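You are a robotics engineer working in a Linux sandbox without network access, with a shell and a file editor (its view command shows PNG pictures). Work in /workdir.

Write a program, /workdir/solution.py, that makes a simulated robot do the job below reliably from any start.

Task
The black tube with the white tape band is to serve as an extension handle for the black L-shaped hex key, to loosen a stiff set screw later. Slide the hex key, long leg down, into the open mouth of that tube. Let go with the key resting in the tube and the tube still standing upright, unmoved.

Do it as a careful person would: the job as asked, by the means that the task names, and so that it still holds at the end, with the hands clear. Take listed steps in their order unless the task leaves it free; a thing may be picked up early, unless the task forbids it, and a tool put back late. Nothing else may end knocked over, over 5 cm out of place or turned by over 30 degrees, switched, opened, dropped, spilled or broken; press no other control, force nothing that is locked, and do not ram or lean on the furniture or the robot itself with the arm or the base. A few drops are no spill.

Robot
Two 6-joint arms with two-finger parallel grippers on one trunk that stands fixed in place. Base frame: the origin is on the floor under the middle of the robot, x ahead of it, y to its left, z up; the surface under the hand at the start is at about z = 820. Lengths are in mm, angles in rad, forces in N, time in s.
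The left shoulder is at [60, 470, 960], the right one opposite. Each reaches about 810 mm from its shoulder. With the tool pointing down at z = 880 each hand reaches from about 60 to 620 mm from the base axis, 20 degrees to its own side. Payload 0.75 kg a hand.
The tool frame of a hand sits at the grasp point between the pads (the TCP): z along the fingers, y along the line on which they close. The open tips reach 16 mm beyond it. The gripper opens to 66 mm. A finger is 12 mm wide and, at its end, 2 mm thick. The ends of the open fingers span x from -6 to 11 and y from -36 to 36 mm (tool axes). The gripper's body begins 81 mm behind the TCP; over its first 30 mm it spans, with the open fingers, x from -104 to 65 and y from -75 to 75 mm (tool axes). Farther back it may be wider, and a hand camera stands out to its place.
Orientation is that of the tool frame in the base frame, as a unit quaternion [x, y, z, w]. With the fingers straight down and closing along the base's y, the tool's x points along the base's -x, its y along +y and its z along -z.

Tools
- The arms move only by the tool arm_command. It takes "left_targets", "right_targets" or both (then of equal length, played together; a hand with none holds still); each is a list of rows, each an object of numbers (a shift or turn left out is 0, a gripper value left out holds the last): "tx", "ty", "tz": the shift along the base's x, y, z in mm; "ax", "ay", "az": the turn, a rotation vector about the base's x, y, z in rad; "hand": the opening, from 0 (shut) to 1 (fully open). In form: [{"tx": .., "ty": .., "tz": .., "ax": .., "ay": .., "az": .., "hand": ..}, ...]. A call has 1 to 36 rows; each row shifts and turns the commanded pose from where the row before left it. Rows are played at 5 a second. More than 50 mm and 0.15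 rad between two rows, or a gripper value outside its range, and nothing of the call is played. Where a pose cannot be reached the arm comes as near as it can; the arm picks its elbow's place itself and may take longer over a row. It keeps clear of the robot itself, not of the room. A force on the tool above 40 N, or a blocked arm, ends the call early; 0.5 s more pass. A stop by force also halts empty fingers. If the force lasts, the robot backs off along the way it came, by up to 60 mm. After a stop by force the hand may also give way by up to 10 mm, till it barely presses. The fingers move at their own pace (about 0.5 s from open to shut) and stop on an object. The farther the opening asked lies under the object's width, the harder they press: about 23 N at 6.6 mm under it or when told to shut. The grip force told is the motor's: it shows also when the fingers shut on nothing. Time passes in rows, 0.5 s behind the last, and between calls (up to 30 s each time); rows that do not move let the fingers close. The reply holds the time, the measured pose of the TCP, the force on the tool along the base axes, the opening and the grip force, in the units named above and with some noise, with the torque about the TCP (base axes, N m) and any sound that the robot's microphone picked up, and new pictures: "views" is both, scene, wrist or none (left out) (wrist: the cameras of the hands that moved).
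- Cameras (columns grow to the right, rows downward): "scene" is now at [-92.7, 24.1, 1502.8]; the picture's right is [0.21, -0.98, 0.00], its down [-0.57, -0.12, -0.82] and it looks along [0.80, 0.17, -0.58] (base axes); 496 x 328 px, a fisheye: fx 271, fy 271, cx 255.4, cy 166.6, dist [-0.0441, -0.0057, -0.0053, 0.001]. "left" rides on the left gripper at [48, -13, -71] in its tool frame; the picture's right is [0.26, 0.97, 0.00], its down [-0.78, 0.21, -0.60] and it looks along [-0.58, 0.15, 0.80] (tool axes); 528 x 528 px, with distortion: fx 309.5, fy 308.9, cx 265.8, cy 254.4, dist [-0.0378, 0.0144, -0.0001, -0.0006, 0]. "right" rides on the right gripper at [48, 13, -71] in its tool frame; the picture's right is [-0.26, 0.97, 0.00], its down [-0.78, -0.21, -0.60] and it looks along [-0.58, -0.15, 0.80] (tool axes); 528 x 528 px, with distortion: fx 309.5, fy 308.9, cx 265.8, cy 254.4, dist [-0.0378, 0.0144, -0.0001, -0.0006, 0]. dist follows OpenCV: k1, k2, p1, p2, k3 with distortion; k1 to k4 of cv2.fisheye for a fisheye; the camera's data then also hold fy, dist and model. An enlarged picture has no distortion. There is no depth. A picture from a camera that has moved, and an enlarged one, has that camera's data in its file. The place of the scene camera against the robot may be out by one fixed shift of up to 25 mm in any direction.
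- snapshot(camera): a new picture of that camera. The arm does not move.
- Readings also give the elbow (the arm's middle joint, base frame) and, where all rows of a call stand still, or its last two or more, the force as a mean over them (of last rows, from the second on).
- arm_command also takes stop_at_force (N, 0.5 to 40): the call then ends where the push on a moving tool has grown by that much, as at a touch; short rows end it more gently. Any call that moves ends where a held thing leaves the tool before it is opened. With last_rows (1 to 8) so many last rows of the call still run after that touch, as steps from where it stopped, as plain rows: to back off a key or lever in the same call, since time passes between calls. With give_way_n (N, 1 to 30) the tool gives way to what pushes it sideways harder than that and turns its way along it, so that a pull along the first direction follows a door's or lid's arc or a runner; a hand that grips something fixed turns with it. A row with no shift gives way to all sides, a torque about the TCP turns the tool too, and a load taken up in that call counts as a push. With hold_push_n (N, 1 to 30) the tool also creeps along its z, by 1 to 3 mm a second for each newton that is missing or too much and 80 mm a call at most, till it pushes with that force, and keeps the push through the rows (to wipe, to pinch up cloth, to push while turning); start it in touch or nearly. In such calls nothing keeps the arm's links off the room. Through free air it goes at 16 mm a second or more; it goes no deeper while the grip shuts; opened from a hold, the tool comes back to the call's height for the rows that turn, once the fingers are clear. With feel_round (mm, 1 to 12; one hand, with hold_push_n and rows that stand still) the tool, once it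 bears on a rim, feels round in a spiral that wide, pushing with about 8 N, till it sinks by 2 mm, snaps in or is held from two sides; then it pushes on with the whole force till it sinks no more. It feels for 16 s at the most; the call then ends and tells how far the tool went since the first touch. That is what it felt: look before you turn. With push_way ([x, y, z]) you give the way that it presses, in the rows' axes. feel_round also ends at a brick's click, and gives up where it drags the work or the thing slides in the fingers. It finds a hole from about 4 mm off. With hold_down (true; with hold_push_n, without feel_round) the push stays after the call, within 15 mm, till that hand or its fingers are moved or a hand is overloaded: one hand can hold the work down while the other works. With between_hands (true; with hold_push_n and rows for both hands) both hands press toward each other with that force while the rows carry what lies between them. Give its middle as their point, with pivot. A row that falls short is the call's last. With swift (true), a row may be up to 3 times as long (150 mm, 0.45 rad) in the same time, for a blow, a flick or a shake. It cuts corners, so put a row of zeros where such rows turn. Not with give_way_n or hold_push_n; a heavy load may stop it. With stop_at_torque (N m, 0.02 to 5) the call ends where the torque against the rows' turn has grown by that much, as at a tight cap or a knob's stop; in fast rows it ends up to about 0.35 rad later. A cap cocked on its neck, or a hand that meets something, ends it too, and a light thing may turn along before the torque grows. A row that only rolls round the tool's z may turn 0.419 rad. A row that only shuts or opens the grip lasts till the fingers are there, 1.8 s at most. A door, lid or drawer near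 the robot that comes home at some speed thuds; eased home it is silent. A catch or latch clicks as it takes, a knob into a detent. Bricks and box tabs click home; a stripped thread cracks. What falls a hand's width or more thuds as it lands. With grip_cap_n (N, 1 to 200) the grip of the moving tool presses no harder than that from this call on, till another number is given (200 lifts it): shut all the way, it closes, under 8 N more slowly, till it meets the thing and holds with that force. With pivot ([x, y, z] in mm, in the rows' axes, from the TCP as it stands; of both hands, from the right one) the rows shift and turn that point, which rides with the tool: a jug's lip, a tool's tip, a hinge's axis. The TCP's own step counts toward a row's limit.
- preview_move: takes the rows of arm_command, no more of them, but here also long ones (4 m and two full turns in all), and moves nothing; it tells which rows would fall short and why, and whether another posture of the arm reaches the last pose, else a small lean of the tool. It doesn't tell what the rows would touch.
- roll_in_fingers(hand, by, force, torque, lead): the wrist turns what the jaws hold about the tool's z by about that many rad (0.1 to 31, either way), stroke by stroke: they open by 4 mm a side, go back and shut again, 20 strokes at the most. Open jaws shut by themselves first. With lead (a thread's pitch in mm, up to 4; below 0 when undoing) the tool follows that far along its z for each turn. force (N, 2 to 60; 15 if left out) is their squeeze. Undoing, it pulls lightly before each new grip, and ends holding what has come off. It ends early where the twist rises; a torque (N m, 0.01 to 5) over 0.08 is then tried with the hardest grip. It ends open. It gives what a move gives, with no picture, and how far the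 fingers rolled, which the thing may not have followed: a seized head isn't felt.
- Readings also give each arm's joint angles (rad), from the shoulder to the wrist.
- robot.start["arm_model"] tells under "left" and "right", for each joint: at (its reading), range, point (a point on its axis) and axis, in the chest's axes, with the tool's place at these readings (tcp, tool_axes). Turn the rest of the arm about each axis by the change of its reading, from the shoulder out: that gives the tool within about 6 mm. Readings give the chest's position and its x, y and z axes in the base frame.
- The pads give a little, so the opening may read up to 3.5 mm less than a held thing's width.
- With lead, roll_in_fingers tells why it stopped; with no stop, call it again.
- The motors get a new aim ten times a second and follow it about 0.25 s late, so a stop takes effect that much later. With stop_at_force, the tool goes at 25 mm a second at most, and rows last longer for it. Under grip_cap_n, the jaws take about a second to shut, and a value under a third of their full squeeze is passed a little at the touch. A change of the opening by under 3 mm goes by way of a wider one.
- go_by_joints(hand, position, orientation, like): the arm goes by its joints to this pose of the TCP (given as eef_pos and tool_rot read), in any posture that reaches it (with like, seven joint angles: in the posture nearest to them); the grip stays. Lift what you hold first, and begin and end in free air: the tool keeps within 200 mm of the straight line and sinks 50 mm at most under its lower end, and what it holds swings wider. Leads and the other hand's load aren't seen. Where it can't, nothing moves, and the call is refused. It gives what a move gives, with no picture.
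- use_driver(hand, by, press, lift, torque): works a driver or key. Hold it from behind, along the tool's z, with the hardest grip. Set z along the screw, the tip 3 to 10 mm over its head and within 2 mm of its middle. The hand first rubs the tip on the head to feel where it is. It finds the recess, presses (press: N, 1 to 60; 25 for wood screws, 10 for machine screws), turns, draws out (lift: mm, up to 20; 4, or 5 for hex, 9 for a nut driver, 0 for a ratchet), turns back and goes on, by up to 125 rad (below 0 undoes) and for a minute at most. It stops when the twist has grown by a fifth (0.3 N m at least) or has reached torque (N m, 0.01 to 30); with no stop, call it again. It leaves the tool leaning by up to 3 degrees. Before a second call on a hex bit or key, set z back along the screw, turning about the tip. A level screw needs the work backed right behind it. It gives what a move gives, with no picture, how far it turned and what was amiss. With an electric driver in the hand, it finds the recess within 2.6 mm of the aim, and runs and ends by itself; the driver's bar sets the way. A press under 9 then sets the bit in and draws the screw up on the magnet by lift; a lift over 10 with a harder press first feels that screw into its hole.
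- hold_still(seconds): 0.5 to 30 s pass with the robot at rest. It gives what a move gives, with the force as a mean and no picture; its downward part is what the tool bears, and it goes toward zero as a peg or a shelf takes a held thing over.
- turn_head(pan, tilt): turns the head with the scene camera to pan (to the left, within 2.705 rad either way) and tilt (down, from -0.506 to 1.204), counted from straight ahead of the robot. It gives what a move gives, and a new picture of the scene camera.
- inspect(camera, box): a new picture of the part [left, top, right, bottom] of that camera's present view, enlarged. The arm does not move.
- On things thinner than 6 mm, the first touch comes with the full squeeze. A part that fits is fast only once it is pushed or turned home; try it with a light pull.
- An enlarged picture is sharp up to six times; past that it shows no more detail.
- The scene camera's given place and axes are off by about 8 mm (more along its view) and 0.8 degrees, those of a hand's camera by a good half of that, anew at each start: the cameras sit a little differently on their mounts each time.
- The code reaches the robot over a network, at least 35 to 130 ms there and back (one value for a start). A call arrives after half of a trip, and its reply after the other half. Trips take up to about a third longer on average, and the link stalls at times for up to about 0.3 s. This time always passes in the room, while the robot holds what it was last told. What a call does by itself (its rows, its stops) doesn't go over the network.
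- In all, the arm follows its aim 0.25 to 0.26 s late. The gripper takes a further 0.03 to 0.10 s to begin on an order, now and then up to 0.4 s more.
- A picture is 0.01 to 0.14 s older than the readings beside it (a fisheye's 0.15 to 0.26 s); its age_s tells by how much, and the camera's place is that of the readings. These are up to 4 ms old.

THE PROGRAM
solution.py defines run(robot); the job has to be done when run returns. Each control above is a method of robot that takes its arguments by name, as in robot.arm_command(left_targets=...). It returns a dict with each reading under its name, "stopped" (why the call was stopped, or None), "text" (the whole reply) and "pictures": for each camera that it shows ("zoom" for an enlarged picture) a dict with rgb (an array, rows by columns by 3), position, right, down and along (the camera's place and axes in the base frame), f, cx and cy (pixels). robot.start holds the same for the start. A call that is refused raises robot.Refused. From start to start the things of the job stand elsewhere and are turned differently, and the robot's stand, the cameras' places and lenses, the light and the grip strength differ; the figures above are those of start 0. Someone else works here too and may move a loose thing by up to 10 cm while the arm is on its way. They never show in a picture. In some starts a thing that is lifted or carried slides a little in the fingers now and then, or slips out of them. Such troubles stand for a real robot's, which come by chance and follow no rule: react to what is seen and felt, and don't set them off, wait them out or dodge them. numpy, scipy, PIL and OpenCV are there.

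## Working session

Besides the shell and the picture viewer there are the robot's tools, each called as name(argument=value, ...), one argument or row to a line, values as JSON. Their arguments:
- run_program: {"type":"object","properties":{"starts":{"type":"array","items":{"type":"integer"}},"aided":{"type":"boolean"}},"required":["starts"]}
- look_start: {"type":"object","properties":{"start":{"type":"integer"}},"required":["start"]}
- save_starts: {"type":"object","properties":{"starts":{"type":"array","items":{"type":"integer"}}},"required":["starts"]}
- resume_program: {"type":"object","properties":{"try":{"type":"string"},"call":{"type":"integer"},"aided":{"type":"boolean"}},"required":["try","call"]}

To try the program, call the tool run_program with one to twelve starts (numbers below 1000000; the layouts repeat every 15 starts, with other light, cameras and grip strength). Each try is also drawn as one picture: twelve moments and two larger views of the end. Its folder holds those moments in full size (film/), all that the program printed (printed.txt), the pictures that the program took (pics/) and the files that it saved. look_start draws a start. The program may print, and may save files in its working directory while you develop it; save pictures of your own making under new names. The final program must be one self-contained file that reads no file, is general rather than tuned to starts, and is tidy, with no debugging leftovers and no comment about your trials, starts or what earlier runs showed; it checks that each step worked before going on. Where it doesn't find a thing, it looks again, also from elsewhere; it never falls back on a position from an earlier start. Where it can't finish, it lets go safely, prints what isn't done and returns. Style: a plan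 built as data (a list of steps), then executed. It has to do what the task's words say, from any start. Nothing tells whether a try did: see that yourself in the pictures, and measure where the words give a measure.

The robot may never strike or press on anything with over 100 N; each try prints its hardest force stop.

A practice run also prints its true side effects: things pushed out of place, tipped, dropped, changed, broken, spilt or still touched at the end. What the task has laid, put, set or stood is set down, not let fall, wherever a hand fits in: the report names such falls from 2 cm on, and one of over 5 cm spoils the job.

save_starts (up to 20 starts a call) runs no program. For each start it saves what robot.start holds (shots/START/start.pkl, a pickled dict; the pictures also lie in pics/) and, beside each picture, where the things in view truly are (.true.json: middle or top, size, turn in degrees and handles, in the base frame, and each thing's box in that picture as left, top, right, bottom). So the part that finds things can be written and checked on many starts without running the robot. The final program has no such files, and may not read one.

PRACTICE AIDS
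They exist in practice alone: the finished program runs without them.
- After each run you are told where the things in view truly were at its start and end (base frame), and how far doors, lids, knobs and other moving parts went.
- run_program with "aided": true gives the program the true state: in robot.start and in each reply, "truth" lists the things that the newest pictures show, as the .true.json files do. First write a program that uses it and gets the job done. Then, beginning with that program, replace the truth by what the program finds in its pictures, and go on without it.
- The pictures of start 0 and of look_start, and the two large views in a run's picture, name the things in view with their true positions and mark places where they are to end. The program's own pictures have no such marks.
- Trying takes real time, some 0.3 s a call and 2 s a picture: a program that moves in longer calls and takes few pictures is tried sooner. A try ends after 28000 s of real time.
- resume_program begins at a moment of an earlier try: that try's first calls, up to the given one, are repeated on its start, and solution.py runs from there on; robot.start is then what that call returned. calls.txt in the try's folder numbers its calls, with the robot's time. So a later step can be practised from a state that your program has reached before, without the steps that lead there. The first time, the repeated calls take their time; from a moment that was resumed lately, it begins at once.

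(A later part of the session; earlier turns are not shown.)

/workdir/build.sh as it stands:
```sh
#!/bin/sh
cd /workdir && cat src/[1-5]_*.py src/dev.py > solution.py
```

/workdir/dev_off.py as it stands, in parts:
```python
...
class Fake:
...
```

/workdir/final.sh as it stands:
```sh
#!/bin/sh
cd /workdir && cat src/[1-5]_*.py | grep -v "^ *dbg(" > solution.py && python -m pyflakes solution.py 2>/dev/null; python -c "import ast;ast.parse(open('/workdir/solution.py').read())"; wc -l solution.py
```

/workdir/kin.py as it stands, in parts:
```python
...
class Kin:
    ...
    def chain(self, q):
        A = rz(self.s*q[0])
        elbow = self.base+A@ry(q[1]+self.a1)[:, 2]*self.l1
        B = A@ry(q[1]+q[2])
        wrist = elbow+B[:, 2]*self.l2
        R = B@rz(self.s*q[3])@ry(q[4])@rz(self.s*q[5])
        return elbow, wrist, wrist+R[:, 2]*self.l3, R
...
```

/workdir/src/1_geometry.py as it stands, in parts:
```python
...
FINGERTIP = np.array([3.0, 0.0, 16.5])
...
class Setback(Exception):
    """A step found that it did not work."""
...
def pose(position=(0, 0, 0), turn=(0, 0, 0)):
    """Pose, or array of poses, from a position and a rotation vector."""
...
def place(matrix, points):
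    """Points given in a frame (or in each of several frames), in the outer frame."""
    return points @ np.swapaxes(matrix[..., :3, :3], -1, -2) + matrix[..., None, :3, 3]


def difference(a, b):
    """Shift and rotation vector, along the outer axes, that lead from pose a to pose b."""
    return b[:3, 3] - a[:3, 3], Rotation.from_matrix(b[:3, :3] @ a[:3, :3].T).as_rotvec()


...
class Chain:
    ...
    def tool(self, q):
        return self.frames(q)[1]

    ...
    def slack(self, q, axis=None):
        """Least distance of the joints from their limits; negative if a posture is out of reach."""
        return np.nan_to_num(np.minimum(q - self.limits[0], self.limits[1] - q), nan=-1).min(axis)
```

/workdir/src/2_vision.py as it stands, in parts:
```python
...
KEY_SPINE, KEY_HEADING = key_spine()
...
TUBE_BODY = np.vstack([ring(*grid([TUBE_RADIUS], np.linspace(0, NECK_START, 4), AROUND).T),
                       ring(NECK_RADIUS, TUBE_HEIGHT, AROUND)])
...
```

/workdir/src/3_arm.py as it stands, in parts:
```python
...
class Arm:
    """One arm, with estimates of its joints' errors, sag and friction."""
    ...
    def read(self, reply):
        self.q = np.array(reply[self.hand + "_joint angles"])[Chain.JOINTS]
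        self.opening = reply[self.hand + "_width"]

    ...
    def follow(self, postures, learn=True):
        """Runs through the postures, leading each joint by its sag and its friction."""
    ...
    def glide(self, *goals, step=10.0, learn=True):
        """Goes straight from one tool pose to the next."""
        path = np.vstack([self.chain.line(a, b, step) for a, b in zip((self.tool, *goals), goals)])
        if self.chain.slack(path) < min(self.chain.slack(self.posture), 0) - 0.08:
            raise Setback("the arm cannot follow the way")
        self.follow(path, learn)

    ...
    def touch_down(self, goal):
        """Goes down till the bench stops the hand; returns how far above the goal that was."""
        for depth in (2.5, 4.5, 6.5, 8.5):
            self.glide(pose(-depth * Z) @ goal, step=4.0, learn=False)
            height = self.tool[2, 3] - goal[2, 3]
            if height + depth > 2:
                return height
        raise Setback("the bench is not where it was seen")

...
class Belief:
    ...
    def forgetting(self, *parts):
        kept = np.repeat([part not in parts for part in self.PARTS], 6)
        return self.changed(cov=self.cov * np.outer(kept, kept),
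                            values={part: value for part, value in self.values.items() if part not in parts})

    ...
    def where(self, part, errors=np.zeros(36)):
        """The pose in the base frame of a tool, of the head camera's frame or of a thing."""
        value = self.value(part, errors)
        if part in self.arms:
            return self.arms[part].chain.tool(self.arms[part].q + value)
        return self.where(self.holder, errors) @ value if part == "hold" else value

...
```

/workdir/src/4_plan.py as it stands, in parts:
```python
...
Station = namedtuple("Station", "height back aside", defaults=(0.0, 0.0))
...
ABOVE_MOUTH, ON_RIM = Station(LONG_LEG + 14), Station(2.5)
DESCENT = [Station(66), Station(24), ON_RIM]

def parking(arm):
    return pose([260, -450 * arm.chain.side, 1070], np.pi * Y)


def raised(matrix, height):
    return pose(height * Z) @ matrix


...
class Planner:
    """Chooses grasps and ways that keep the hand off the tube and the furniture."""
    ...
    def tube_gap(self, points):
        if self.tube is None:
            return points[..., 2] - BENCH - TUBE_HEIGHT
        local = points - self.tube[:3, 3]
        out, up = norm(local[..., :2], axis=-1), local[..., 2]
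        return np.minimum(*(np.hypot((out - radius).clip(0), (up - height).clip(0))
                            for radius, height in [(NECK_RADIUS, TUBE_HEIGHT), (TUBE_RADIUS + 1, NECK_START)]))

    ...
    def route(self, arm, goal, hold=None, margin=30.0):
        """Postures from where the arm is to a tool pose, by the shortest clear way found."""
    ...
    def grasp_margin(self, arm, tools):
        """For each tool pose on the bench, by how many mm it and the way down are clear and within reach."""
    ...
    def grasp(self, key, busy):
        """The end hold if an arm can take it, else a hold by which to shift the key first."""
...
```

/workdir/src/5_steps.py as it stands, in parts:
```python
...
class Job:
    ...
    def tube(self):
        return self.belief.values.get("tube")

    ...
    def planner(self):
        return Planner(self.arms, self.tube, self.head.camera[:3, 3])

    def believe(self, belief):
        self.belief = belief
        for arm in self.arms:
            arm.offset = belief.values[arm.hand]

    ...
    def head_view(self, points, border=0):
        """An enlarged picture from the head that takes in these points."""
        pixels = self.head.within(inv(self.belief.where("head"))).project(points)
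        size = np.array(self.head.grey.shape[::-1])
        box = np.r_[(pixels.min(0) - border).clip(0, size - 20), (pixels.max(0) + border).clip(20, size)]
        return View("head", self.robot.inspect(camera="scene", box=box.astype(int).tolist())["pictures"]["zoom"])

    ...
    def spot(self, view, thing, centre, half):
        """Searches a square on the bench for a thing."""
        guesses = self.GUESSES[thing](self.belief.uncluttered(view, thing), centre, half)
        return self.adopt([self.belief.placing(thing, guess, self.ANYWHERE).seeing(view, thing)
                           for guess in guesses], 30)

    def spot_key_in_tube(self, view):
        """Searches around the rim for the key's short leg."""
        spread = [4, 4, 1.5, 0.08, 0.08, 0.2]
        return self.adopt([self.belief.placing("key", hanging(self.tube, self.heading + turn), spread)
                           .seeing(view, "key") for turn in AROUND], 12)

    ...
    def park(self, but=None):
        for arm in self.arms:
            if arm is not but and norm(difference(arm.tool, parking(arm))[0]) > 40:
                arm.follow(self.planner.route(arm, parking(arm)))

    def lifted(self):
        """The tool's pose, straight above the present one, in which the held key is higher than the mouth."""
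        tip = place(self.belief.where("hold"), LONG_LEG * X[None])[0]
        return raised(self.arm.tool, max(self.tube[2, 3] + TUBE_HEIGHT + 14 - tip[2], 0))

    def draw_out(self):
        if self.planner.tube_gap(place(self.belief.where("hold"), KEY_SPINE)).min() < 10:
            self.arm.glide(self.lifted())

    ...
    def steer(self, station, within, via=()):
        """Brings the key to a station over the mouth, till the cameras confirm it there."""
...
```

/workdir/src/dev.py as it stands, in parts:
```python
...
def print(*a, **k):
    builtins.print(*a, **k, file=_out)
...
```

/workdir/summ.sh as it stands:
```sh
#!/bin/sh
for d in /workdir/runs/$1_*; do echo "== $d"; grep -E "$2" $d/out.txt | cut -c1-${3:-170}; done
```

```bash
cd /workdir && cat src/5_steps.py; cat src/dev.py
```

```text
# ---------------------------------------------------------------- the job

class Job:
    """The steps of the job, and what is known between them."""

    ANYWHERE = [40, 40, 1.5, 0.003, 0.003, 0.15]
    CREEP = [0.15, 0.05, 0.1, 0.004, 0.004, 0.002]
    SLIDE = [2.0, 0.3, 0.8, 0.09, 0.09, 0.015]
    GUESSES = {"tube": tube_guesses, "key": key_guesses}

    def __init__(self, robot):
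        self.robot = robot
        self.arms = [Arm(robot, "left"), Arm(robot, "right")]
        self.head = View("head", robot.turn_head(pan=0.1, tilt=0.85)["pictures"]["scene"])
        self.belief = Belief(self.arms, self.head.camera[:3, 3])
        self.grasp = self.arm = self.heading = self.tube_before = None

    @property
    def tube(self):
        return self.belief.values.get("tube")

    @property
    def key(self):
        return self.belief.values.get("key")

    @property
    def hold(self):
        return self.belief.values.get("hold")

    @property
    def planner(self):
        return Planner(self.arms, self.tube, self.head.camera[:3, 3])

    def believe(self, belief):
        self.belief = belief
        for arm in self.arms:
            arm.offset = belief.values[arm.hand]

    # Looking

    def hand_view(self, arm):
        drift = 0.0015 + 0.008 * min(norm(arm.q - arm.last_seen), 1.2)
        self.belief, arm.last_seen = self.belief.loosened(arm.hand, drift), arm.q
        return arm.view(self.robot.snapshot(camera=arm.hand)["pictures"][arm.hand])

    def head_view(self, points, border=0):
        """An enlarged picture from the head that takes in these points."""
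        pixels = self.head.within(inv(self.belief.where("head"))).project(points)
        size = np.array(self.head.grey.shape[::-1])
        box = np.r_[(pixels.min(0) - border).clip(0, size - 20), (pixels.max(0) + border).clip(20, size)]
        return View("head", self.robot.inspect(camera="scene", box=box.astype(int).tolist())["pictures"]["zoom"])

    def square_view(self, centre, half):
        """A view from the head of a square on the bench and of what stands on it."""
        return self.head_view(np.r_[centre[:2], BENCH] + grid([-half, half], [-half, half], [0, 0.6 * TUBE_HEIGHT]))

    def adopt(self, trials, least_hits):
        """Believes the best of several fits if it is convincing."""
        good = [(belief, fit) for belief, fit in trials if convincing(fit, least_hits)]
        if good:
            self.believe(max(good, key=lambda trial: trial[1].score)[0])
        return bool(good)

    def track(self, view, thing, drift=0.3):
        """Measures a thing on the bench anew; False if it is not seen where it was."""
        belief = self.belief.loosened(thing, [drift, drift, 0, 0, 0, drift / 100])
        return self.adopt([belief.seeing(view, thing)], 16)

    def spot(self, view, thing, centre, half):
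        """Searches a square on the bench for a thing."""
        guesses = self.GUESSES[thing](self.belief.uncluttered(view, thing), centre, half)
        return self.adopt([self.belief.placing(thing, guess, self.ANYWHERE).seeing(view, thing)
                           for guess in guesses], 30)

    def spot_key_in_tube(self, view):
        """Searches around the rim for the key's short leg."""
        spread = [4, 4, 1.5, 0.08, 0.08, 0.2]
        return self.adopt([self.belief.placing("key", hanging(self.tube, self.heading + turn), spread)
                           .seeing(view, "key") for turn in AROUND], 12)

    def watch_tube(self, view):
        """Checks the tube's place in a view from the head; True if it had to be found elsewhere."""
        if self.track(view, "tube") or self.track(view, "tube", 5.0):
            return False
        if self.belief.seeing(view, "tube")[1].seen < 30:
            return False
        centre = self.tube[:3, 3]
        if not self.spot(self.square_view(centre, 150), "tube", centre, 150):
            raise Setback("the tube is not where it stood")
        return True

    def watch_hold(self, views):
        """Measures how the key sits in the fingers; returns how far its tip has moved there."""
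        def trial(belief, penalty):
            fits = []
            for view in views:
                updated, fit = belief.seeing(view, "hold")
                belief = updated if convincing(fit, 8, 0.4) else belief
                fits.append(fit)
            seen, hits, score = np.sum([(fit.seen, fit.hits, fit.score) for fit in fits], 0)
            return score - penalty, hits / max(seen, 1), belief

        before = self.hold
        trials = [trial(self.belief.loosened("hold", self.CREEP), 0), trial(self.belief.loosened("hold", self.SLIDE), 5)]
        if max(share for _, share, _ in trials) < 0.75:
            for roll, swing in grid([-0.5, -0.25, 0, 0.25, 0.5], [-0.3, 0, 0.3]):
                turned = nudged(before, np.array([0, 0, 0, roll, swing, 0]), PINCH)
                trials.append(trial(self.belief.placing("hold", turned, self.SLIDE), 12))
        _, share, belief = max(trials, key=lambda result: result[0])
        dbg('trials', trials)
        if share < 0.45:
            raise Setback("the key is not seen in the fingers")
        self.believe(belief)
        return norm(place(self.hold - before, LONG_LEG * X[None]))

    def watch(self):
        """Measures tube and held key with two cameras; tells if either jumped and if the hand saw the tube."""
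        if not self.arm.holds_key:
            raise Setback("the key is not in the fingers")
        hand = self.hand_view(self.arm)
        key = place(self.belief.where("hold"), np.vstack(KEY_LEGS))
        head = self.head_view(np.vstack([place(self.tube, TUBE_BODY), key]), 10)
        tube_moved = self.watch_tube(head)
        tube_seen = self.track(hand, "tube", 0.0)
        slid = self.watch_hold([head, hand])
        dbg('watch', self, tube_seen, slid)
        return tube_moved or slid > 20, tube_seen

    def viewpoints(self):
        """Yields, for one viewpoint after another, a camera's views of squares on the bench."""
        for half, centres in [(230, grid([430], [190, -130])), (150, grid([330, 530], [350, 130, -90, -310]))]:
            yield [(self.square_view(centre, half), centre, half) for centre in centres]
        for arm, (x, y) in product(self.arms, [(340, 70), (450, 200), (330, 330)]):
            tool = pose([x, -arm.chain.side * y, 1050], np.pi * Y)
            self.park(but=arm)
            arm.follow(self.planner.route(arm, tool))
            yield [(self.hand_view(arm), tool[:2, 3] + [70, 0], 220)]

    def search(self):
        """Finds tube and key afresh; True if the key is in the tube."""
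        self.believe(self.belief.forgetting("tube", "key"))
        for squares in self.viewpoints():
            for view, centre, half in squares:
                if self.tube is None:
                    self.spot(view, "tube", centre, half)
            if self.tube is not None and self.heading is not None:
                view = squares[0][0]
                if self.spot_key_in_tube(self.head_view(place(self.tube, TUBE_BODY), 15) if view.eye == "head" else view):
                    return True
            for view, centre, half in squares:
                if self.key is None:
                    self.spot(view, "key", centre, half)
            if self.tube is not None and self.key is not None:
                return False
        raise Setback("the tube was not found" if self.tube is None else "the key was not found")

    # Moving

    def park(self, but=None):
        for arm in self.arms:
            if arm is not but and norm(difference(arm.tool, parking(arm))[0]) > 40:
                arm.follow(self.planner.route(arm, parking(arm)))

    def lifted(self):
        """The tool's pose, straight above the present one, in which the held key is higher than the mouth."""
        tip = place(self.belief.where("hold"), LONG_LEG * X[None])[0]
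        return raised(self.arm.tool, max(self.tube[2, 3] + TUBE_HEIGHT + 14 - tip[2], 0))

    def draw_out(self):
        if self.planner.tube_gap(place(self.belief.where("hold"), KEY_SPINE)).min() < 10:
            self.arm.glide(self.lifted())

    def back_off(self):
        """Draws the empty hand back and opens it."""
        self.believe(self.belief.forgetting("hold"))
        tools = backed(self.arm.tool, np.array([60, 40, 20]))
        reached = tools[self.arm.chain.slack(self.arm.chain.solve(tools), 1) > -0.05]
        if len(reached):
            self.arm.glide(reached[0])
        if self.arm.opening < 10:
            self.arm.grip(OPENING_TO_GRASP)

    def lay_down(self):
        """Lays the held key on the bench, if possible where it can be taken by its end."""
        arm, planner = self.arm, self.planner
        self.draw_out()
        finishers = planner.finishers(end_hold(spin(X, np.pi * (self.hold[2, 2] > 0))))
        places = (planner.resting_places(arm, arm.tool, self.hold, finishers)
                  + planner.resting_places(arm, arm.tool, self.hold, []))
        for key in places[:6]:
            with suppress(Setback):
                path = planner.route(arm, raised(key, CARRY_HEIGHT) @ inv(self.hold), self.hold)
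                break
        else:
            raise Setback("no place was found to lay the key down")
        arm.follow(path)
        with suppress(Setback):
            self.watch()
        tool = key @ inv(self.hold)
        arm.glide(raised(tool, 8))
        arm.touch_down(tool)
        arm.ease()
        arm.grip(OPENING_TO_GRASP)
        self.believe(self.belief.placing("key", key, self.ANYWHERE))
        self.back_off()

    def steer(self, station, within, via=()):
        """Brings the key to a station over the mouth, till the cameras confirm it there."""
        for _ in range(5):
            self.arm.glide(*via, tool_at(station, self.tube, self.heading, self.hold))
            via = ()
            if self.watch()[0]:
                raise Setback("the tube or the key has moved")
            ends = np.outer([0, LONG_LEG], X)
            errors = place(self.belief.where("hold") - hanging(self.tube, self.heading, station.height), ends)
            dbg('steer', self, station, errors)
            if norm(errors[:, :2], axis=1).max() < within and abs(errors[0, 2]) < 5:
                return
        raise Setback("the key does not line up with the tube")

    # Steps

    def make_room(self):
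        for arm in self.arms:
            arm.glide(raised(arm.tool, 1080 - arm.tool[2, 3]), parking(arm), step=40.0, learn=False)
            arm.anchor()

    def free_hands(self):
        if self.hold is not None and self.arm.holds_key:
            self.lay_down()
        elif self.hold is not None:
            self.back_off()
        self.park()

    def find_things(self):
        in_tube = self.search()
        dbg('found', self)
        return "check the result" if in_tube else None

    def hover(self):
        for _ in range(5):
            self.grasp = self.planner.grasp(self.key, self.arm)
            arm, expected = self.grasp.arm, self.key
            self.park(but=arm)
            self.arm = arm
            tools = backed(self.key @ inv(self.grasp.hold), np.array([60, 85, 110, 140, 170]))
            arm.follow(self.planner.route(arm, tools[arm.chain.slack(arm.chain.solve(tools), 1) > 0.02][-1]))
            hand = self.hand_view(arm)
            self.watch_tube(self.head_view(place(self.tube, TUBE_BODY), 10))
            self.track(hand, "tube", 0.0)
            self.believe(self.belief.placing("key", self.key, self.ANYWHERE))
            from_head = self.spot(self.square_view(self.key[:3, 3], 170), "key", self.key[:3, 3], 170)
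            from_hand = from_head and self.track(hand, "key") or self.spot(hand, "key", self.key[:3, 3], 150)
            dbg('hover', self, from_head, from_hand)
            if not (from_head or from_hand):
                raise Setback("the key is not where it was seen")
            shift, turn = difference(expected, self.key)
            margin = self.planner.grasp_margin(arm, self.key @ inv(self.grasp.hold))
            if from_hand and norm(shift) < 45 and norm(turn) < 0.3 and margin > (14 if self.grasp.final else 5):
                return
        raise Setback("the hand did not get over the key")

    def close_in(self):
        arm, hold = self.arm, self.grasp.hold
        arm.follow(self.planner.route(arm, backed(self.key @ inv(hold), 60), margin=15))
        arm.grip(OPENING_TO_GRASP)
        if self.watch_tube(self.head_view(place(self.tube, TUBE_BODY), 10)):
            raise Setback("the tube has been moved")
        for height, within in [(30, 4.0), (8, 1.5), (None, None)]:
            view = self.hand_view(arm)
            if not (self.track(view, "key") or self.track(view, "key", 4.0)):
                raise Setback("the key has been moved")
            if height:
                arm.settle(backed(self.key @ inv(hold), height), within)
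        dbg('take', self)

    def take_key(self):
        arm, hold = self.arm, self.grasp.hold
        self.believe(self.belief.placing("hold", hold, [2, 0.3, 0.8, 0.03, 0.03, 0.015]).changed(holder=arm.hand))
        height = arm.touch_down(self.key @ inv(hold))
        dbg('touch', self, height)
        if height > 3.5:
            raise Setback("a finger stands on the key")
        arm.ease(press=1.5)
        arm.grip(0)
        if not arm.holds_key:
            arm.grip(OPENING_TO_GRASP)
            raise Setback("the fingers missed the key")
        arm.glide(backed(arm.tool, 10), raised(backed(arm.tool, 10), CARRY_HEIGHT - 10), step=8.0)
        self.believe(self.belief.forgetting("key"))
        self.watch()

    def shift_key(self):
        if self.grasp.final:
            return None
        self.lay_down()
        return "hover over the key"

    def hang_key(self):
        arm = self.arm
        if not arm.holds_key:
            raise Setback("the key is not in the fingers")
        self.draw_out()
        for sighting in SIGHTINGS * 2:
            heading = self.planner.entry(arm, self.hold, sighting)
            if heading is not None:
                self.heading = heading
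                arm.follow(self.planner.route(arm, tool_at(sighting, self.tube, heading, self.hold), self.hold))
                jumped, tube_seen = self.watch()
                if tube_seen and not jumped:
                    self.tube_before = self.tube
                    return
        raise Setback("the key did not get beside the tube")

    def aim(self):
        if not self.arm.holds_key:
            raise Setback("the key is not in the fingers")
        self.steer(ABOVE_MOUTH, 3.5, via=[self.lifted()])

    def slide_in(self):
        for station in DESCENT:
            self.steer(station, 5.5)

    def let_go(self):
        self.arm.grip(OPENING_TO_RELEASE)
        if self.arm.opening < OPENING_TO_GRASP:
            raise Setback("the fingers did not open")
        self.back_off()

    def check(self):
        if not self.search():
            raise Setback("the key lies on the bench")
        self.park()
        dbg('end', self)


Step = namedtuple("Step", "name action retry_from")

PLAN = [
    Step("make room for the view", Job.make_room, "free the hands"),
    Step("free the hands", Job.free_hands, "free the hands"),
    Step("find the tube and the key", Job.find_things, "free the hands"),
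    Step("hover over the key", Job.hover, "free the hands"),
    Step("close in on the key", Job.close_in, "hover over the key"),
    Step("take the key", Job.take_key, "free the hands"),
    Step("shift the key if it lies awkwardly", Job.shift_key, "free the hands"),
    Step("hang the key beside the tube", Job.hang_key, "free the hands"),
    Step("aim at the mouth", Job.aim, "hang the key beside the tube"),
    Step("slide the key in", Job.slide_in, "aim at the mouth"),
    Step("let go", Job.let_go, "free the hands"),
    Step("move the hands clear", Job.free_hands, "move the hands clear"),
    Step("check the result", Job.check, "free the hands"),
]
MOST_SETBACKS, MOST_STEPS = 16, 120


def run(robot):
    job, names = Job(robot), [step.name for step in PLAN]
    index = setbacks = 0
    for _ in range(MOST_STEPS):
        step = PLAN[index]
        dbg('step', step.name)
        try:
            next_name = step.action(job)
        except (Setback, robot.Refused) as trouble:
            print(f"Setback at '{step.name}': {trouble}.")
            next_name, setbacks = step.retry_from, setbacks + 1
        index = names.index(next_name) if next_name else index + 1
        if index == len(PLAN):
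            print("Done: the key hangs in the upright tube.")
            return
        if setbacks > MOST_SETBACKS:
            break
    with suppress(Setback, robot.Refused):
        job.free_hands()
    print(f"Not done: the key is not known to rest in the tube; gave up at '{step.name}'.")


import pickle, traceback, builtins, io, time, os
np.set_printoptions(precision=1, suppress=True, linewidth=200)
_out = io.StringIO()
def print(*a, **k):
    builtins.print(*a, **k, file=_out)
class Spy:
    def __init__(self, robot):
        self._r, self.log, self.start, self.Refused = robot, [('start', {}, robot.start)], robot.start, robot.Refused
        self.truth, self.t, self.sees = {}, 0, []
        self.note(robot.start)
    def note(self, r):
        for t in r.get('truth', []): self.truth[t['name']] = t
        self.t = r.get('time_s', self.t)
    def __getattr__(self, name):
        def call(**kw):
            r = getattr(self._r, name)(**kw)
            self.log.append((name, kw, r)); self.note(r)
            odd = [l for l in r['text'].split('\n') if not l.startswith(('left', 'right', 'chest', 'head', 'time', 'taken', 'stops so', '1.', '2.', '3.', '4.', '5.', '6.', '7.', '8.', 'sound: none'))]
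            if odd: print('  #%d' % (len(self.log)-1), name, ' | '.join(odd)[:200])
            return r
        return call
def dbg(what, *a):
    n = len(SPY.log)-1
    tk, tt = SPY.truth.get('hex key'), SPY.truth.get('white-taped tube')
    mid = lambda T: place(T, np.array([[44.6, 15.1, 0]]))[0]
    job = a[0]
    if what == 'step': print('%d t%.0f STEP %s' % (n, SPY.t, a[0]))
    if what == 'see': SPY.sees.append((n, a[0].within(pose(a[2].mean[:3], a[2].mean[3:])), a[1], a[2]))
    if what == 'trials':
        k = int(np.argmax([t[0] for t in job])); SPY.trial = 'hyp %d/%d %.2f (%.0f %.0f)' % (k, len(job), job[k][1], job[0][0], job[1][0])
    if what in ('found', 'end'):
        print(n, what, 'key', mid(job.key), 'tube', job.tube[:2, 3], 'true', tk and tk['centre'], tt and tt['centre'], job.tube_before is not None and difference(job.tube_before, job.tube)[0])
    if what == 'hover':
        print(n, 'hover', job.arm.hand, 'direct' if job.grasp.final else 'shift', 'head' if a[1] else 'NOHEAD', 'hand' if a[2] else 'NOHAND', mid(job.key)[:2].round(), 'tube', job.tube[:2, 3].round(), 'true', tk and tk['centre'][:2], tt and tt['centre'][:2])
    if what == 'take':
        print(n, 'take err', difference(job.key @ inv(job.grasp.hold), job.arm.tool)[0], 'off', np.degrees(job.arm.offset))
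    if what == 'touch':
        print(n, 'touch', place(inv(job.key @ inv(job.grasp.hold)) @ job.arm.tool, FINGERTIP[None])[0]-FINGERTIP)
    if what == 'watch':
        key, h = job.belief.where('hold'), job.hold
        est = mid(key)-job.tube[:3, 3]
        tr = np.array(tk['centre'])-np.r_[tt['centre'][:2], BENCH] if tk and tt else est
        print(n, 't%.0f watch' % SPY.t, 'T' if a[1] else '-', SPY.trial, 'w%.1f' % job.arm.opening, 'grip', place(h, 29*Y[None])[0], 'roll %.1f piv %.1f' % (np.degrees(np.arcsin(h[2, 0])), np.degrees(np.arctan2(h[2, 1], -h[0, 1]))), 'e-t', est-tr, 'tilt %.0f' % np.degrees(np.arccos(abs(key[2, 2]))), tk and tk['tilt'])
    if what == 'steer':
        print('     steer', a[1].height, a[2][0], a[2][1][:2])
def draw_sees():
    os.makedirs('sees', exist_ok=True)
    groups = {}
    for n, view, thing, fit in SPY.sees: groups.setdefault((n, view.eye), {}).setdefault(thing, []).append((view, fit))
    for (n, eye), things in groups.items():
        im = None; y = 16
        for thing, fits in things.items():
            view, fit = max(fits, key=lambda p: p[1].score)
            if im is None:
                cam = 'zoom' if eye == 'head' else eye
                cands = [r['pictures'][cam]['rgb'] for _, _, r in SPY.log[:n+1] if cam in r.get('pictures', {})][-10:]
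                rgb = min(cands, key=lambda c: np.nanmean(np.abs(c.mean(2)[::8, ::8]-view.grey[::8, ::8])) if c.shape[:2] == view.grey.shape else 1e9)
                im = (255*(rgb[..., ::-1]/255)**.7).astype('uint8')
            im = im.copy(); m = np.isnan(view.grey).astype('uint8'); im[(m-cv2.erode(m, np.ones((3, 3)))) > 0] = (255, 0, 255)
            o = Belief.OUTLINES[thing](view); off, st = edge_offsets(view, o, 2)
            seen = np.isfinite(view.sample(o.pixels+3*o.normals)+view.sample(o.pixels-3*o.normals)) & o.used
            for p, s, h in zip(o.pixels, seen, (np.abs(off) < 1.2) & (st > 3)):
                if np.abs(p).max() < 3000: cv2.circle(im, tuple((p*16).astype(int).tolist()), 18, (255, 128, 0) if not s else (0, 255, 0) if h else (0, 0, 255), -1, cv2.LINE_AA, 4)
            cv2.putText(im, '%s %d/%d' % (thing, fit.hits, fit.seen), (300, y), 0, .55, (0, 255, 255), 2); y += 18
        cv2.imwrite('sees/%03d_%s.jpg' % (n, eye), im)
_run = run
def run(robot):
    global SPY
    SPY = Spy(robot)
    try:
        _run(SPY)
    except Exception:
        _out.write(traceback.format_exc()); builtins.print(traceback.format_exc()[-400:])
    open('out.txt', 'w').write(_out.getvalue())
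    pickle.dump(SPY.log, open('log.pkl', 'wb'))
    draw_sees()
```

```bash
cd /workdir && cat dev_off.py && cat o1.py && ls runs | tail -8
```

```text
import pickle, time, glob, json, sys
for f in sorted(glob.glob('/workdir/src/[1-5]_*.py')): exec(compile(open(f).read(), f, 'exec'))
np.set_printoptions(precision=2, suppress=True, linewidth=200)
LAY = [(345,95,-23,427,-85),(396,77,14,285,-98),(343,117,126,376,-3),(370,273,-16,409,-141),(381,233,-31,539,-46),(447,214,-161,418,129),(294,21,57,465,-178),(370,143,-3,479,132),(514,182,173,322,-21),(546,147,-9,433,5),(404,237,43,436,-158),(318,104,74,506,-20),(468,58,62,420,-191),(478,53,95,397,33),(283,220,-51,312,61)]
def key_pose(x, y, yaw, flip=False):
    return pose([x, y, 822.5], Z*np.radians(yaw)) @ spin(X, np.pi*flip) @ frame([44.6, -15.1, 0], np.diag([-1., 1, -1]))
class Fake:
    def __init__(s, n): s.start = pickle.load(open(f'/workdir/shots/{n}/start.pkl', 'rb'))
def draw(view, outline_of, rgb, k=1):
    im = cv2.resize((255*(rgb[..., ::-1]/255)**.7).astype('uint8'), None, fx=k, fy=k, interpolation=cv2.INTER_CUBIC)
    o = outline_of(view); off, st = edge_offsets(view, o, 2)
    seen = np.isfinite(view.sample(o.pixels+2*o.normals)) & o.used
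    for p, s, h in zip(o.pixels, seen, (np.abs(off) < 1.2) & (st > 3)):
        if np.abs(p).max() < 3000: cv2.circle(im, tuple(((p*k+(k-1)/2)*16).astype(int).tolist()), 20, (255, 128, 0) if not s else (0, 255, 0) if h else (0, 0, 255), -1, cv2.LINE_AA, 4)
    return im
exec(open('dev_off.py').read())
dbg = lambda *a: None
rb = Fake(0); arms = [Arm(rb, 'left'), Arm(rb, 'right')]
H = np.array([-93, 24, 1503.])
for i, (x, y, yaw, tx, ty) in enumerate(LAY):
    t0 = time.time()
    P = Planner(arms, pose([tx, ty, BENCH]), H); key = key_pose(x, y, yaw)
    try:
        g = P.grasp(key, None)
    except Setback as e:
        print(i, e); continue
    t1 = time.time()
    arm = g.arm; tool = key @ inv(g.hold)
    print(i, arm.hand, g.final, 'margin %.0f' % P.grasp_margin(arm, tool), 'lean %.2f' % np.arccos(-tool[2, 2]), 'dt %.1f' % (t1-t0), end=' ')
    arm.q = arm.chain.solve(pose(35*Z) @ tool); arm.opening = 4.4
    if g.final:
        e = P.entry(arm, g.hold)
        look = tool_at(SIGHTINGS[0], P.tube, e, g.hold); ab = tool_at(ABOVE_MOUTH, P.tube, e, g.hold)
        print('side %.2f gap %.0f' % (abs(ring(1,0,e)[:2] @ unit((P.tube[:3,3]-H)[:2])), P.sight_gap(ab)), 'z', ab[:2, 2], end=' ')
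        try:
            r = P.route(arm, look, g.hold); print(len(r), 'top %.0f' % arm.chain.tool(r)[:, 2, 3].max(), r[-1], 'dt %.1f' % (time.time()-t1), end='')
        except Setback as e: print(e, end='')
        print(' snapped', P.entry(arm, nudged(g.hold, np.array([0,0,0,.52,0,0]), PINCH)) is not None, end='')
    else:
        pl = P.resting_places(arm, arm.tool, g.hold, P.finishers(end_hold(key)))
        r = P.route(arm, raised(pl[0], 35) @ inv(g.hold), g.hold)
        print(len(pl), np.r_[difference(key, pl[0])][[0,1,5]], len(r), 'top %.0f' % arm.chain.tool(r)[:, 2, 3].max(), 'dt %.1f' % (time.time()-t1), end='')
    print()
015_start2
015_start4
016_start1
016_start11
016_start12
016_start2
016_start4
016_start5
```

```bash
cd /workdir && cat > o7.py <<'EOF'
exec(open('dev_off.py').read())
dbg = lambda *a: None
H = np.array([-93, 24, 1503.])
for n in range(20):
    rb = Fake(n); arms = [Arm(rb, 'left'), Arm(rb, 'right')]
    P = Planner(arms, None, H)
    print(n, end=' ')
    for arm in arms:
        print(arm.hand, arm.tool[:3,3].round(), 'slack %.2f' % arm.chain.slack(arm.q), end=' ')
        try:
            r = P.route(arm, parking(arm)); t = arm.chain.tool(r)[:, :3, 3]
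            print(len(r), 'z %.0f..%.0f' % (t[:,2].min(), t[:,2].max()), 'x %.0f..%.0f' % (t[:,0].min(), t[:,0].max()), 'sl %.2f' % arm.chain.slack(r), end=' | ')
        except Setback as e: print(e, end=' | ')
    print()
EOF
python o7.py
```

```text
0 left [ 269.  109. 1080.] slack 0.19 15 z 1070..1079 x 260..269 sl 0.19 | right [ 315. -164. 1073.] slack 0.24 13 z 1070..1072 x 260..310 sl 0.24 | 
1 left [ 265.  120. 1089.] slack 0.17 15 z 1070..1088 x 260..264 sl 0.18 | right [ 331. -126. 1016.] slack 0.37 15 z 1020..1070 x 260..326 sl 0.26 | 
2 left [ 300.  189. 1093.] slack 0.20 12 z 1070..1091 x 260..297 sl 0.20 | right [ 276.  -88. 1052.] slack 0.25 16 z 1053..1070 x 260..275 sl 0.25 | 
3 left [ 315.  163. 1084.] slack 0.20 13 z 1070..1083 x 260..311 sl 0.20 | right [ 287.  -45. 1067.] slack 0.08 18 z 1068..1070 x 260..285 sl 0.09 | 
4 left [ 383.  257. 1064.] slack 0.28 11 z 1064..1070 x 260..372 sl 0.26 | right [ 339.  -99. 1016.] slack 0.31 16 z 1019..1070 x 260..334 sl 0.26 | 
5 left [ 397.  374. 1079.] slack 0.26 8 z 1070..1078 x 260..380 sl 0.26 | right [ 289.   21. 1015.] slack -0.00 21 z 1019..1070 x 260..289 sl 0.01 | 
6 left [ 341.   93. 1016.] slack 0.31 16 z 1019..1070 x 260..336 sl 0.26 | right [ 358. -215. 1069.] slack 0.26 12 z 1069..1070 x 260..350 sl 0.26 | 
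7 left [ 338.  247. 1071.] slack 0.28 10 z 1070..1071 x 260..330 sl 0.26 | right [ 289.   -4. 1015.] slack 0.15 20 z 1018..1070 x 260..288 sl 0.15 | 
8 left [ 349.  232. 1063.] slack 0.29 11 z 1064..1070 x 260..341 sl 0.26 | right [ 283.  -63. 1057.] slack 0.17 17 z 1058..1070 x 260..282 sl 0.18 | 
9 left [ 298.  191. 1116.] slack 0.12 12 z 1070..1112 x 260..295 sl 0.13 | right [ 272. -102. 1065.] slack 0.23 16 z 1065..1070 x 260..271 sl 0.23 | 
10 left [ 324.  143. 1017.] slack 0.39 14 z 1020..1070 x 260..319 sl 0.26 | right [ 338. -104. 1047.] slack 0.22 16 z 1049..1070 x 260..333 sl 0.23 | 
11 left [ 323.  147. 1017.] slack 0.40 14 z 1021..1070 x 260..319 sl 0.26 | right [ 283.  -65. 1049.] slack 0.21 17 z 1050..1070 x 260..281 sl 0.21 | 
12 left [ 346.   75. 1015.] slack 0.26 17 z 1018..1070 x 260..341 sl 0.26 | right [ 396. -284. 1064.] slack 0.29 15 z 1070..1102 x 260..390 sl 0.26 | 
13 left [ 307.  177. 1081.] slack 0.22 13 z 1070..1081 x 260..303 sl 0.23 | right [ 343.  -86. 1015.] slack 0.29 17 z 1018..1070 x 260..338 sl 0.26 | 
14 left [ 354.  320. 1064.] slack 0.32 8 z 1064..1070 x 260..342 sl 0.26 | right [ 289.  -11. 1073.] slack -0.16 21 z 1070..1073 x 260..288 sl -0.14 | 
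15 left [ 331.  125. 1040.] slack 0.29 15 z 1042..1070 x 260..326 sl 0.26 | right [ 376. -183. 1017.] slack 0.38 13 z 1021..1070 x 260..367 sl 0.26 | 
16 left [ 269.  108. 1062.] slack 0.24 15 z 1063..1070 x 260..268 sl 0.25 | right [ 332. -121. 1046.] slack 0.26 15 z 1048..1070 x 260..328 sl 0.26 | 
17 left [ 327.  262. 1083.] slack 0.26 10 z 1070..1082 x 260..320 sl 0.26 | right [ 349.  -58. 1015.] slack 0.21 18 z 1018..1070 x 260..344 sl 0.21 | 
18 left [ 383.  253. 1037.] slack 0.36 11 z 1040..1070 x 260..372 sl 0.26 | right [ 337. -107. 1050.] slack 0.22 16 z 1051..1070 x 260..332 sl 0.22 | 
19 left [ 409.  299. 1040.] slack 0.36 10 z 1043..1070 x 260..394 sl 0.26 | right [ 349.  -59. 1015.] slack 0.22 18 z 1018..1070 x 260..344 sl 0.22 | 
```

```bash
cd /workdir && ./summ.sh 016 "touch|watch|steer|Setback" 190 | head -120
```

```text
== /workdir/runs/016_start1
23 touch [ 0.1 -0.2 -0.7]
28 t33 watch - hyp 0/2 1.00 (152 148) w4.3 grip [ 2.9  0.1 14.5] roll 0.1 piv -0.0 e-t [-2.  -0.8 -1.3] tilt 0 0
31 t40 watch T hyp 0/2 0.88 (126 120) w4.3 grip [ 2.8  0.1 14.7] roll -0.1 piv -0.4 e-t [-0.8 -1.2 -0.4] tilt 89 89
34 t45 watch - hyp 0/2 0.80 (113 110) w4.3 grip [ 2.8  0.1 14.8] roll -0.1 piv -0.5 e-t [ 2.4  0.1 -2.9] tilt 90 90
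     steer 106.1 [ 1.3  0.3 -3.9] [1.3 1. ]
37 t47 watch T hyp 0/2 0.77 (72 65) w4.3 grip [ 2.8  0.1 14.8] roll -0.3 piv -0.8 e-t [ 0.1 -0.3  0.2] tilt 90 90
     steer 66 [-2.1  1.1  1.3] [-1.8  1.5]
40 t50 watch T hyp 0/17 0.63 (30 28) w4.3 grip [ 2.8  0.1 14.8] roll -0.3 piv -0.7 e-t [-0.6  0.3  1.3] tilt 90 90
     steer 24 [-0.5  0.7 -2.5] [-0.7  1.2]
43 t53 watch T hyp 0/17 0.72 (12 9) w4.3 grip [ 2.8  0.1 14.8] roll -0.3 piv -0.7 e-t [-0.7 -0.2  0.5] tilt 90 90
     steer 2.5 [-0.6  1.1  0.2] [-1.   1.6]
== /workdir/runs/016_start11
Setback at 'close in on the key': the key has been moved.
33 touch [ 0.5  0.8 -0.6]
38 t43 watch - hyp 0/2 1.00 (105 99) w4.8 grip [ 2.7  0.1 14.1] roll 0.3 piv 0.0 e-t [-0.6  0.6 -0.6] tilt 0 0
42 t54 watch T hyp 0/2 0.82 (116 112) w4.8 grip [ 2.7  0.1 14.3] roll 0.1 piv -0.1 e-t [-0.3  0.3 -0.6] tilt 89 89
45 t58 watch - hyp 0/2 0.91 (124 120) w4.8 grip [ 2.7  0.1 14.4] roll 0.1 piv -0.0 e-t [-0.   0.1  0.8] tilt 90 90
     steer 106.1 [ 0.5 -0.1 -2.3] [0.7 0.3]
48 t60 watch - hyp 0/2 0.88 (91 86) w4.8 grip [ 2.7  0.1 14.5] roll 0.0 piv -0.0 e-t [ 0.6 -0.6  0.3] tilt 90 90
     steer 66 [-0.   0.1 -1.7] [0.3 0.9]
51 t63 watch T hyp 0/2 0.76 (43 37) w4.8 grip [ 2.8  0.1 14.3] roll -0.0 piv 0.2 e-t [ 0.5 -1.1  0. ] tilt 90 90
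     steer 24 [ 2.1 -1.3 -1. ] [ 2.2 -0.8]
54 t65 watch T hyp 0/17 0.55 (12 8) w4.8 grip [ 2.8  0.1 14.3] roll -0.1 piv 0.2 e-t [ 0.8 -0.2 -0.4] tilt 90 90
     steer 2.5 [0.4 0.9 0.2] [0.4 0.6]
== /workdir/runs/016_start12
22 touch [-0.2 -0.1  0. ]
27 t33 watch - hyp 0/2 1.00 (126 120) w4.6 grip [ 3.  0. 14.] roll 0.4 piv 0.2 e-t [ 0.  -0.4 -0.8] tilt 1 0
31 t44 watch T hyp 0/2 0.94 (139 135) w4.6 grip [ 2.8  0.1 14.5] roll 0.3 piv -0.7 e-t [ 0.2 -0.3 -0.6] tilt 89 89
34 t49 watch - hyp 1/2 0.85 (57 114) w4.6 grip [ 2.7  0.1 14.7] roll 5.1 piv -1.5 e-t [ 3.8 -0.6 -2.8] tilt 86 94
     steer 106.1 [ 0.5  1.6 -5.9] [ 1.2 -5.1]
37 t51 watch - hyp 0/2 0.82 (121 115) w4.6 grip [ 2.7  0.2 14.8] roll 5.1 piv -1.0 e-t [ 4.1 -1.5 -2.3] tilt 90 90
     steer 106.1 [ 1.2 -1.1 -3.3] [ 1.  -1.2]
40 t53 watch T hyp 0/2 0.84 (93 90) w4.6 grip [ 2.9  0.2 14.7] roll 4.4 piv 0.5 e-t [ 0.9 -0.1 -1.1] tilt 90 90
     steer 66 [-1.8  1.6  8.1] [-2.5  1.6]
43 t54 watch T hyp 0/2 0.81 (77 73) w4.6 grip [ 2.9  0.1 14.7] roll 4.3 piv 1.1 e-t [-0.1 -0.3 -0.8] tilt 89 90
     steer 66 [-1.5 -0.4 -8.5] [-2.7  0.7]
46 t56 watch T hyp 0/2 0.85 (86 81) w4.6 grip [ 3.   0.2 14.7] roll 4.2 piv 1.4 e-t [ 0.7  0.2 -1.3] tilt 90 90
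     steer 66 [-2.1  0.1 -4.1] [-2.5  0.7]
49 t58 watch T hyp 0/2 0.71 (38 37) w4.5 grip [ 3.1  0.1 14.4] roll 4.4 piv 1.6 e-t [-0.2  2.7 -1.1] tilt 90 95
     steer 24 [-0.3 -1.2 -2. ] [-0.1 -0.8]
52 t59 watch T hyp 0/2 0.80 (19 15) w4.5 grip [ 3.1  0.2 14.5] roll 4.3 piv 1.7 e-t [-0.5  3.4 -1.7] tilt 90 95
     steer 2.5 [-0.4  0.5  0.9] [-0.5  0.7]
== /workdir/runs/016_start2
20 touch [1.1 0.3 0.2]
25 t29 watch - hyp 0/2 1.00 (69 66) w4.5 grip [ 2.1  0.  14.1] roll 0.6 piv -0.1 e-t [ 1.8  0.  -0.9] tilt 0 0
28 t37 watch T hyp 0/2 0.95 (134 131) w4.5 grip [ 1.9  0.1 14.2] roll -0.2 piv -0.7 e-t [ 0.9  0.1 -0.9] tilt 89 89
31 t42 watch - hyp 0/2 0.80 (112 111) w4.5 grip [ 1.9  0.1 14.2] roll -0.2 piv -0.9 e-t [ 2.6  1.2 -0.5] tilt 90 90
     steer 106.1 [-0.1  2.  -1.5] [0.2 2.7]
34 t44 watch T hyp 0/2 0.83 (78 73) w4.5 grip [ 1.9  0.1 14.1] roll -0.3 piv -1.4 e-t [ 0.2 -0.2  1.5] tilt 90 90
     steer 66 [-3.3  0.6 -0.3] [-3.4  1.4]
37 t46 watch T hyp 0/17 0.62 (27 24) w4.5 grip [ 2.   0.  13.8] roll -0.2 piv -0.8 e-t [-0.2 -0.5  1.6] tilt 90 90
     steer 24 [-0.3 -0.5 -3.2] [-1.1  0.2]
40 t49 watch T hyp 0/17 0.69 (9 4) w4.5 grip [ 2.1  0.  13.6] roll -0.2 piv -0.8 e-t [-0.2 -0.5  0.8] tilt 90 90
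     steer 2.5 [ 0.4 -0.3 -1.5] [ 0.2 -0. ]
== /workdir/runs/016_start4
22 touch [-0.3  0.1 -2.5]
27 t29 watch - hyp 0/2 0.99 (154 152) w4.2 grip [ 3.6  0.1 14.7] roll 0.6 piv -0.8 e-t [-0.7  2.2 -0.4] tilt 1 0
30 t37 watch T hyp 0/2 0.86 (131 127) w4.2 grip [ 3.7  0.2 15. ] roll 0.3 piv -0.3 e-t [-1.5  1.3  0.4] tilt 89 89
33 t41 watch - hyp 0/2 0.82 (122 118) w4.2 grip [ 3.7  0.2 15.1] roll 0.3 piv -0.3 e-t [-1.4  0.3  1.8] tilt 90 90
     steer 106.1 [-1.5 -1.2 -2.1] [-2.3 -1.1]
36 t43 watch T hyp 0/2 0.80 (85 82) w4.2 grip [ 3.7  0.2 15.1] roll 0.3 piv -0.2 e-t [ 0.6 -0.8  2.4] tilt 90 89
     steer 66 [ 3.1  1.1 -2.6] [3.2 2.1]
39 t45 watch T hyp 0/2 0.75 (44 41) w4.2 grip [ 3.8  0.2 15. ] roll 0.2 piv 0.1 e-t [ 1.4 -0.2  1. ] tilt 89 90
     steer 24 [ 2.4  0.8 -2.8] [1.6 1.6]
42 t47 watch T hyp 0/2 0.77 (16 11) w4.2 grip [ 3.8  0.2 15.1] roll 0.1 piv 0.1 e-t [ 1.4 -0.7  0.2] tilt 90 90
     steer 2.5 [ 0.2 -1.2 -1.1] [-0.3 -1.3]
== /workdir/runs/016_start5
Setback at 'make room for the view': the arm cannot follow the way.
19 touch [ 0.4 -0.7 -0.8]
24 t31 watch - hyp 0/2 0.99 (85 85) w4.2 grip [-77.   29.   12.3] roll -0.0 piv -90.0 e-t [-0.9 -0.8  0.2] tilt 4 5
27 t36 watch - hyp 0/2 1.00 (92 87) w4.2 grip [-76.9  29.   11.9] roll 0.1 piv -90.1 e-t [-0.4 -0.5  1.2] tilt 1 2
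45 touch [ 0.2  0.5 -0.2]
50 t61 watch - hyp 0/2 1.00 (63 60) w4.4 grip [ 2.9  0.  14.1] roll 0.5 piv 0.1 e-t [ 1.   0.4 -0.4] tilt 0 0
53 t66 watch T hyp 0/2 0.97 (137 132) w4.4 grip [ 2.8  0.  14.1] roll -0.0 piv -0.5 e-t [ 0.3 -0.1 -0.1] tilt 89 89
56 t71 watch - hyp 0/2 0.93 (123 120) w4.4 grip [ 2.9  0.  14.1] roll -0.0 piv -0.3 e-t [ 0.7 -0.1  0. ] tilt 89 89
     steer 106.1 [ 0.1  0.9 -0. ] [-0.   1.8]
59 t74 watch - hyp 0/2 0.91 (93 87) w4.4 grip [ 2.9  0.  14. ] roll -0.1 piv -0.3 e-t [-0.4 -0.3  1.6] tilt 90 90
     steer 66 [-0.9 -0.9 -1.3] [-1.2 -0.7]
62 t76 watch T hyp 0/2 0.94 (48 44) w4.4 grip [ 3.  -0.  13.7] roll -0.1 piv -0.1 e-t [ 0.4 -0.7  1.5] tilt 90 90
     steer 24 [-1.1 -0.4  0.6] [-1.3  0. ]
65 t78 watch T hyp 0/2 1.00 (14 9) w4.4 grip [ 3.  -0.  13.7] roll -0.2 piv -0.1 e-t [-1.3  0.1  0.6] tilt 90 90
     steer 2.5 [-1.5  0.5 -1.7] [-2.4  0.4]
```

```bash
cd /workdir && mkdir -p old/v2 && cp src/[1-5]_*.py src/dev.py old/v2/ && python - <<'EOF'
def sub(path, old, new):
    s = open(path).read()
    assert s.count(old) == 1, (path, old, s.count(old))
    open(path, 'w').write(s.replace(old, new))

A, P, S = 'src/3_arm.py', 'src/4_plan.py', 'src/5_steps.py'
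sub(A, '''        for depth in (2.5, 4.5, 6.5, 8.5):
            self.glide(pose(-depth * Z) @ goal, step=4.0, learn=False)
            height = self.tool[2, 3] - goal[2, 3]
            if height + depth > 2:
                return height
''', '''        height = np.inf
        for depth in (2.5, 4.5, 6.5, 8.5, 10.5):
            self.glide(pose(-depth * Z) @ goal, step=4.0, learn=False)
            before, height = height, self.tool[2, 3] - goal[2, 3]
            if height + depth > 2 and (height < 0.5 or before - height < 0.5):
                return height
''')
sub(S, '''            arm.glide(raised(arm.tool, 1080 - arm.tool[2, 3]), parking(arm), step=40.0, learn=False)
''', '''            arm.follow(self.planner.route(arm, parking(arm)), learn=False)
''')
sub(S, '''Job.make_room, "free the hands")''', '''Job.make_room, "make room for the view")''')
sub(S, '''    def steer(self, station, within, via=()):''', '''    def steer(self, station, off_axis, off_height, via=()):''')
sub(S, '''.max() < within and abs(errors[0, 2]) < 5:''', '''.max() < off_axis and abs(errors[0, 2]) < off_height:''')
sub(S, '''        if not self.arm.holds_key:
            raise Setback("the key is not in the fingers")
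        self.steer(ABOVE_MOUTH, 3.5, via=[self.lifted()])
''', '''        self.expect_key()
        self.steer(ABOVE_MOUTH, 3.5, 7.0, via=[self.lifted()])
''')
sub(S, '''            self.steer(station, 5.5)
''', '''            self.steer(station, 5.5, 15.0)
        self.steer(ON_RIM, 5.5, 5.0)
''')
sub(P, '''DESCENT = [Station(66), Station(24), ON_RIM]''', '''DESCENT = [Station(66), Station(24)]''')
sub(S, '''TUBE_HEIGHT + 14 - tip[2]''', '''TUBE_HEIGHT + 20 - tip[2]''')
sub(S, '''            return score - penalty, hits / max(seen, 1), belief
''', '''            return score - penalty, hits / seen if seen >= 25 else 1.0, belief
''')
sub(S, '''        if max(share for _, share, _ in trials) < 0.75:
''', '''        if max(share for _, share, _ in trials) < 0.75 and not self.key_at_tube():
''')
sub(S, '''    def watch(self):
        """Measures tube and held key with two cameras; tells if either jumped and if the hand saw the tube."""
        if not self.arm.holds_key:
            raise Setback("the key is not in the fingers")
''', '''    def expect_key(self):
        if not self.arm.holds_key:
            raise Setback("the key is not in the fingers")

    def key_at_tube(self):
        return self.planner.tube_gap(place(self.belief.where("hold"), KEY_SPINE)).min() < 5

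    def watch(self):
        """Measures tube and held key with two cameras; tells if either jumped and if the hand saw the tube."""
        self.expect_key()
''')
sub(S, '''        if self.planner.tube_gap(place(self.belief.where("hold"), KEY_SPINE)).min() < 10:
            self.arm.glide(self.lifted())
''', '''        if self.key_at_tube():
            self.arm.glide(self.lifted())
''')
sub(S, '''        if not arm.holds_key:
            raise Setback("the key is not in the fingers")
        self.draw_out()
''', '''        self.expect_key()
        self.draw_out()
''')
sub(S, '''        tool = key @ inv(self.hold)
        arm.glide(raised(tool, 8))
''', '''        self.expect_key()
        tool = key @ inv(self.hold)
        if planner.grasp_margin(arm, tool) < 10:
            raise Setback("the key has slid in the fingers")
        arm.glide(raised(tool, 8))
''')
sub(S, '''        self.believe(self.belief.forgetting("key"))
        self.watch()
''', '''        self.believe(self.belief.forgetting("key"))
        self.watch()
        if self.grasp.final and place(self.hold, KEY_SPINE)[-1, 2] > FINGERTIP[2] - 0.8:
            raise Setback("the key sits too near the fingertips")
''')
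sub(S, '''            for view, centre, half in squares:
                if self.tube is None:
                    self.spot(view, "tube", centre, half)
            if self.tube is not None and self.heading is not None:
                view = squares[0][0]
                if self.spot_key_in_tube(self.head_view(place(self.tube, TUBE_BODY), 15) if view.eye == "head" else view):
                    return True
            for view, centre, half in squares:
                if self.key is None:
                    self.spot(view, "key", centre, half)
            if self.tube is not None and self.key is not None:
                return False
''', '''            for thing, (view, centre, half) in product(("tube", "key"), squares):
                if thing not in self.belief.values:
                    self.spot(view, thing, centre, half)
            if self.tube is None:
                continue
            if self.key is not None:
                return False
            if view.eye == "head":
                view = self.head_view(place(self.tube, TUBE_BODY), 15)
            if self.heading is not None and self.spot_key_in_tube(view):
                return True
''')
sub(S, '''        self.park()
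        dbg('end', self)
''', '''        self.park()
        dbg('end', self)
        shift = norm(difference(self.tube_before, self.tube)[0])
        if shift > 8:
            print(f"The tube is seen {shift:.0f} mm from where it stood before the key went in.")
''')
sub(S, '''                if tube_seen and not jumped:
                    self.tube_before = self.tube
                    return
''', '''                self.tube_before = self.tube
                if tube_seen and not jumped:
                    return
''')
EOF
grep -n "tube_before" src/5_steps.py; ./final.sh
```

```text
18:        self.grasp = self.arm = self.heading = self.tube_before = None
321:                self.tube_before = self.tube
346:        shift = norm(difference(self.tube_before, self.tube)[0])
1219 solution.py
```

```bash
cd /workdir && python - <<'EOF'
def sub(path, old, new):
    s = open(path).read()
    assert s.count(old) == 1, (path, old, s.count(old))
    open(path, 'w').write(s.replace(old, new))
S = 'src/5_steps.py'
sub(S, '''                self.tube_before = self.tube
                if tube_seen''', '''                if tube_seen''')
sub(S, '''                self.heading = heading
''', '''                self.heading, self.tube_before = heading, self.tube
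''')
EOF
./build.sh
```

```text
(no output)
```

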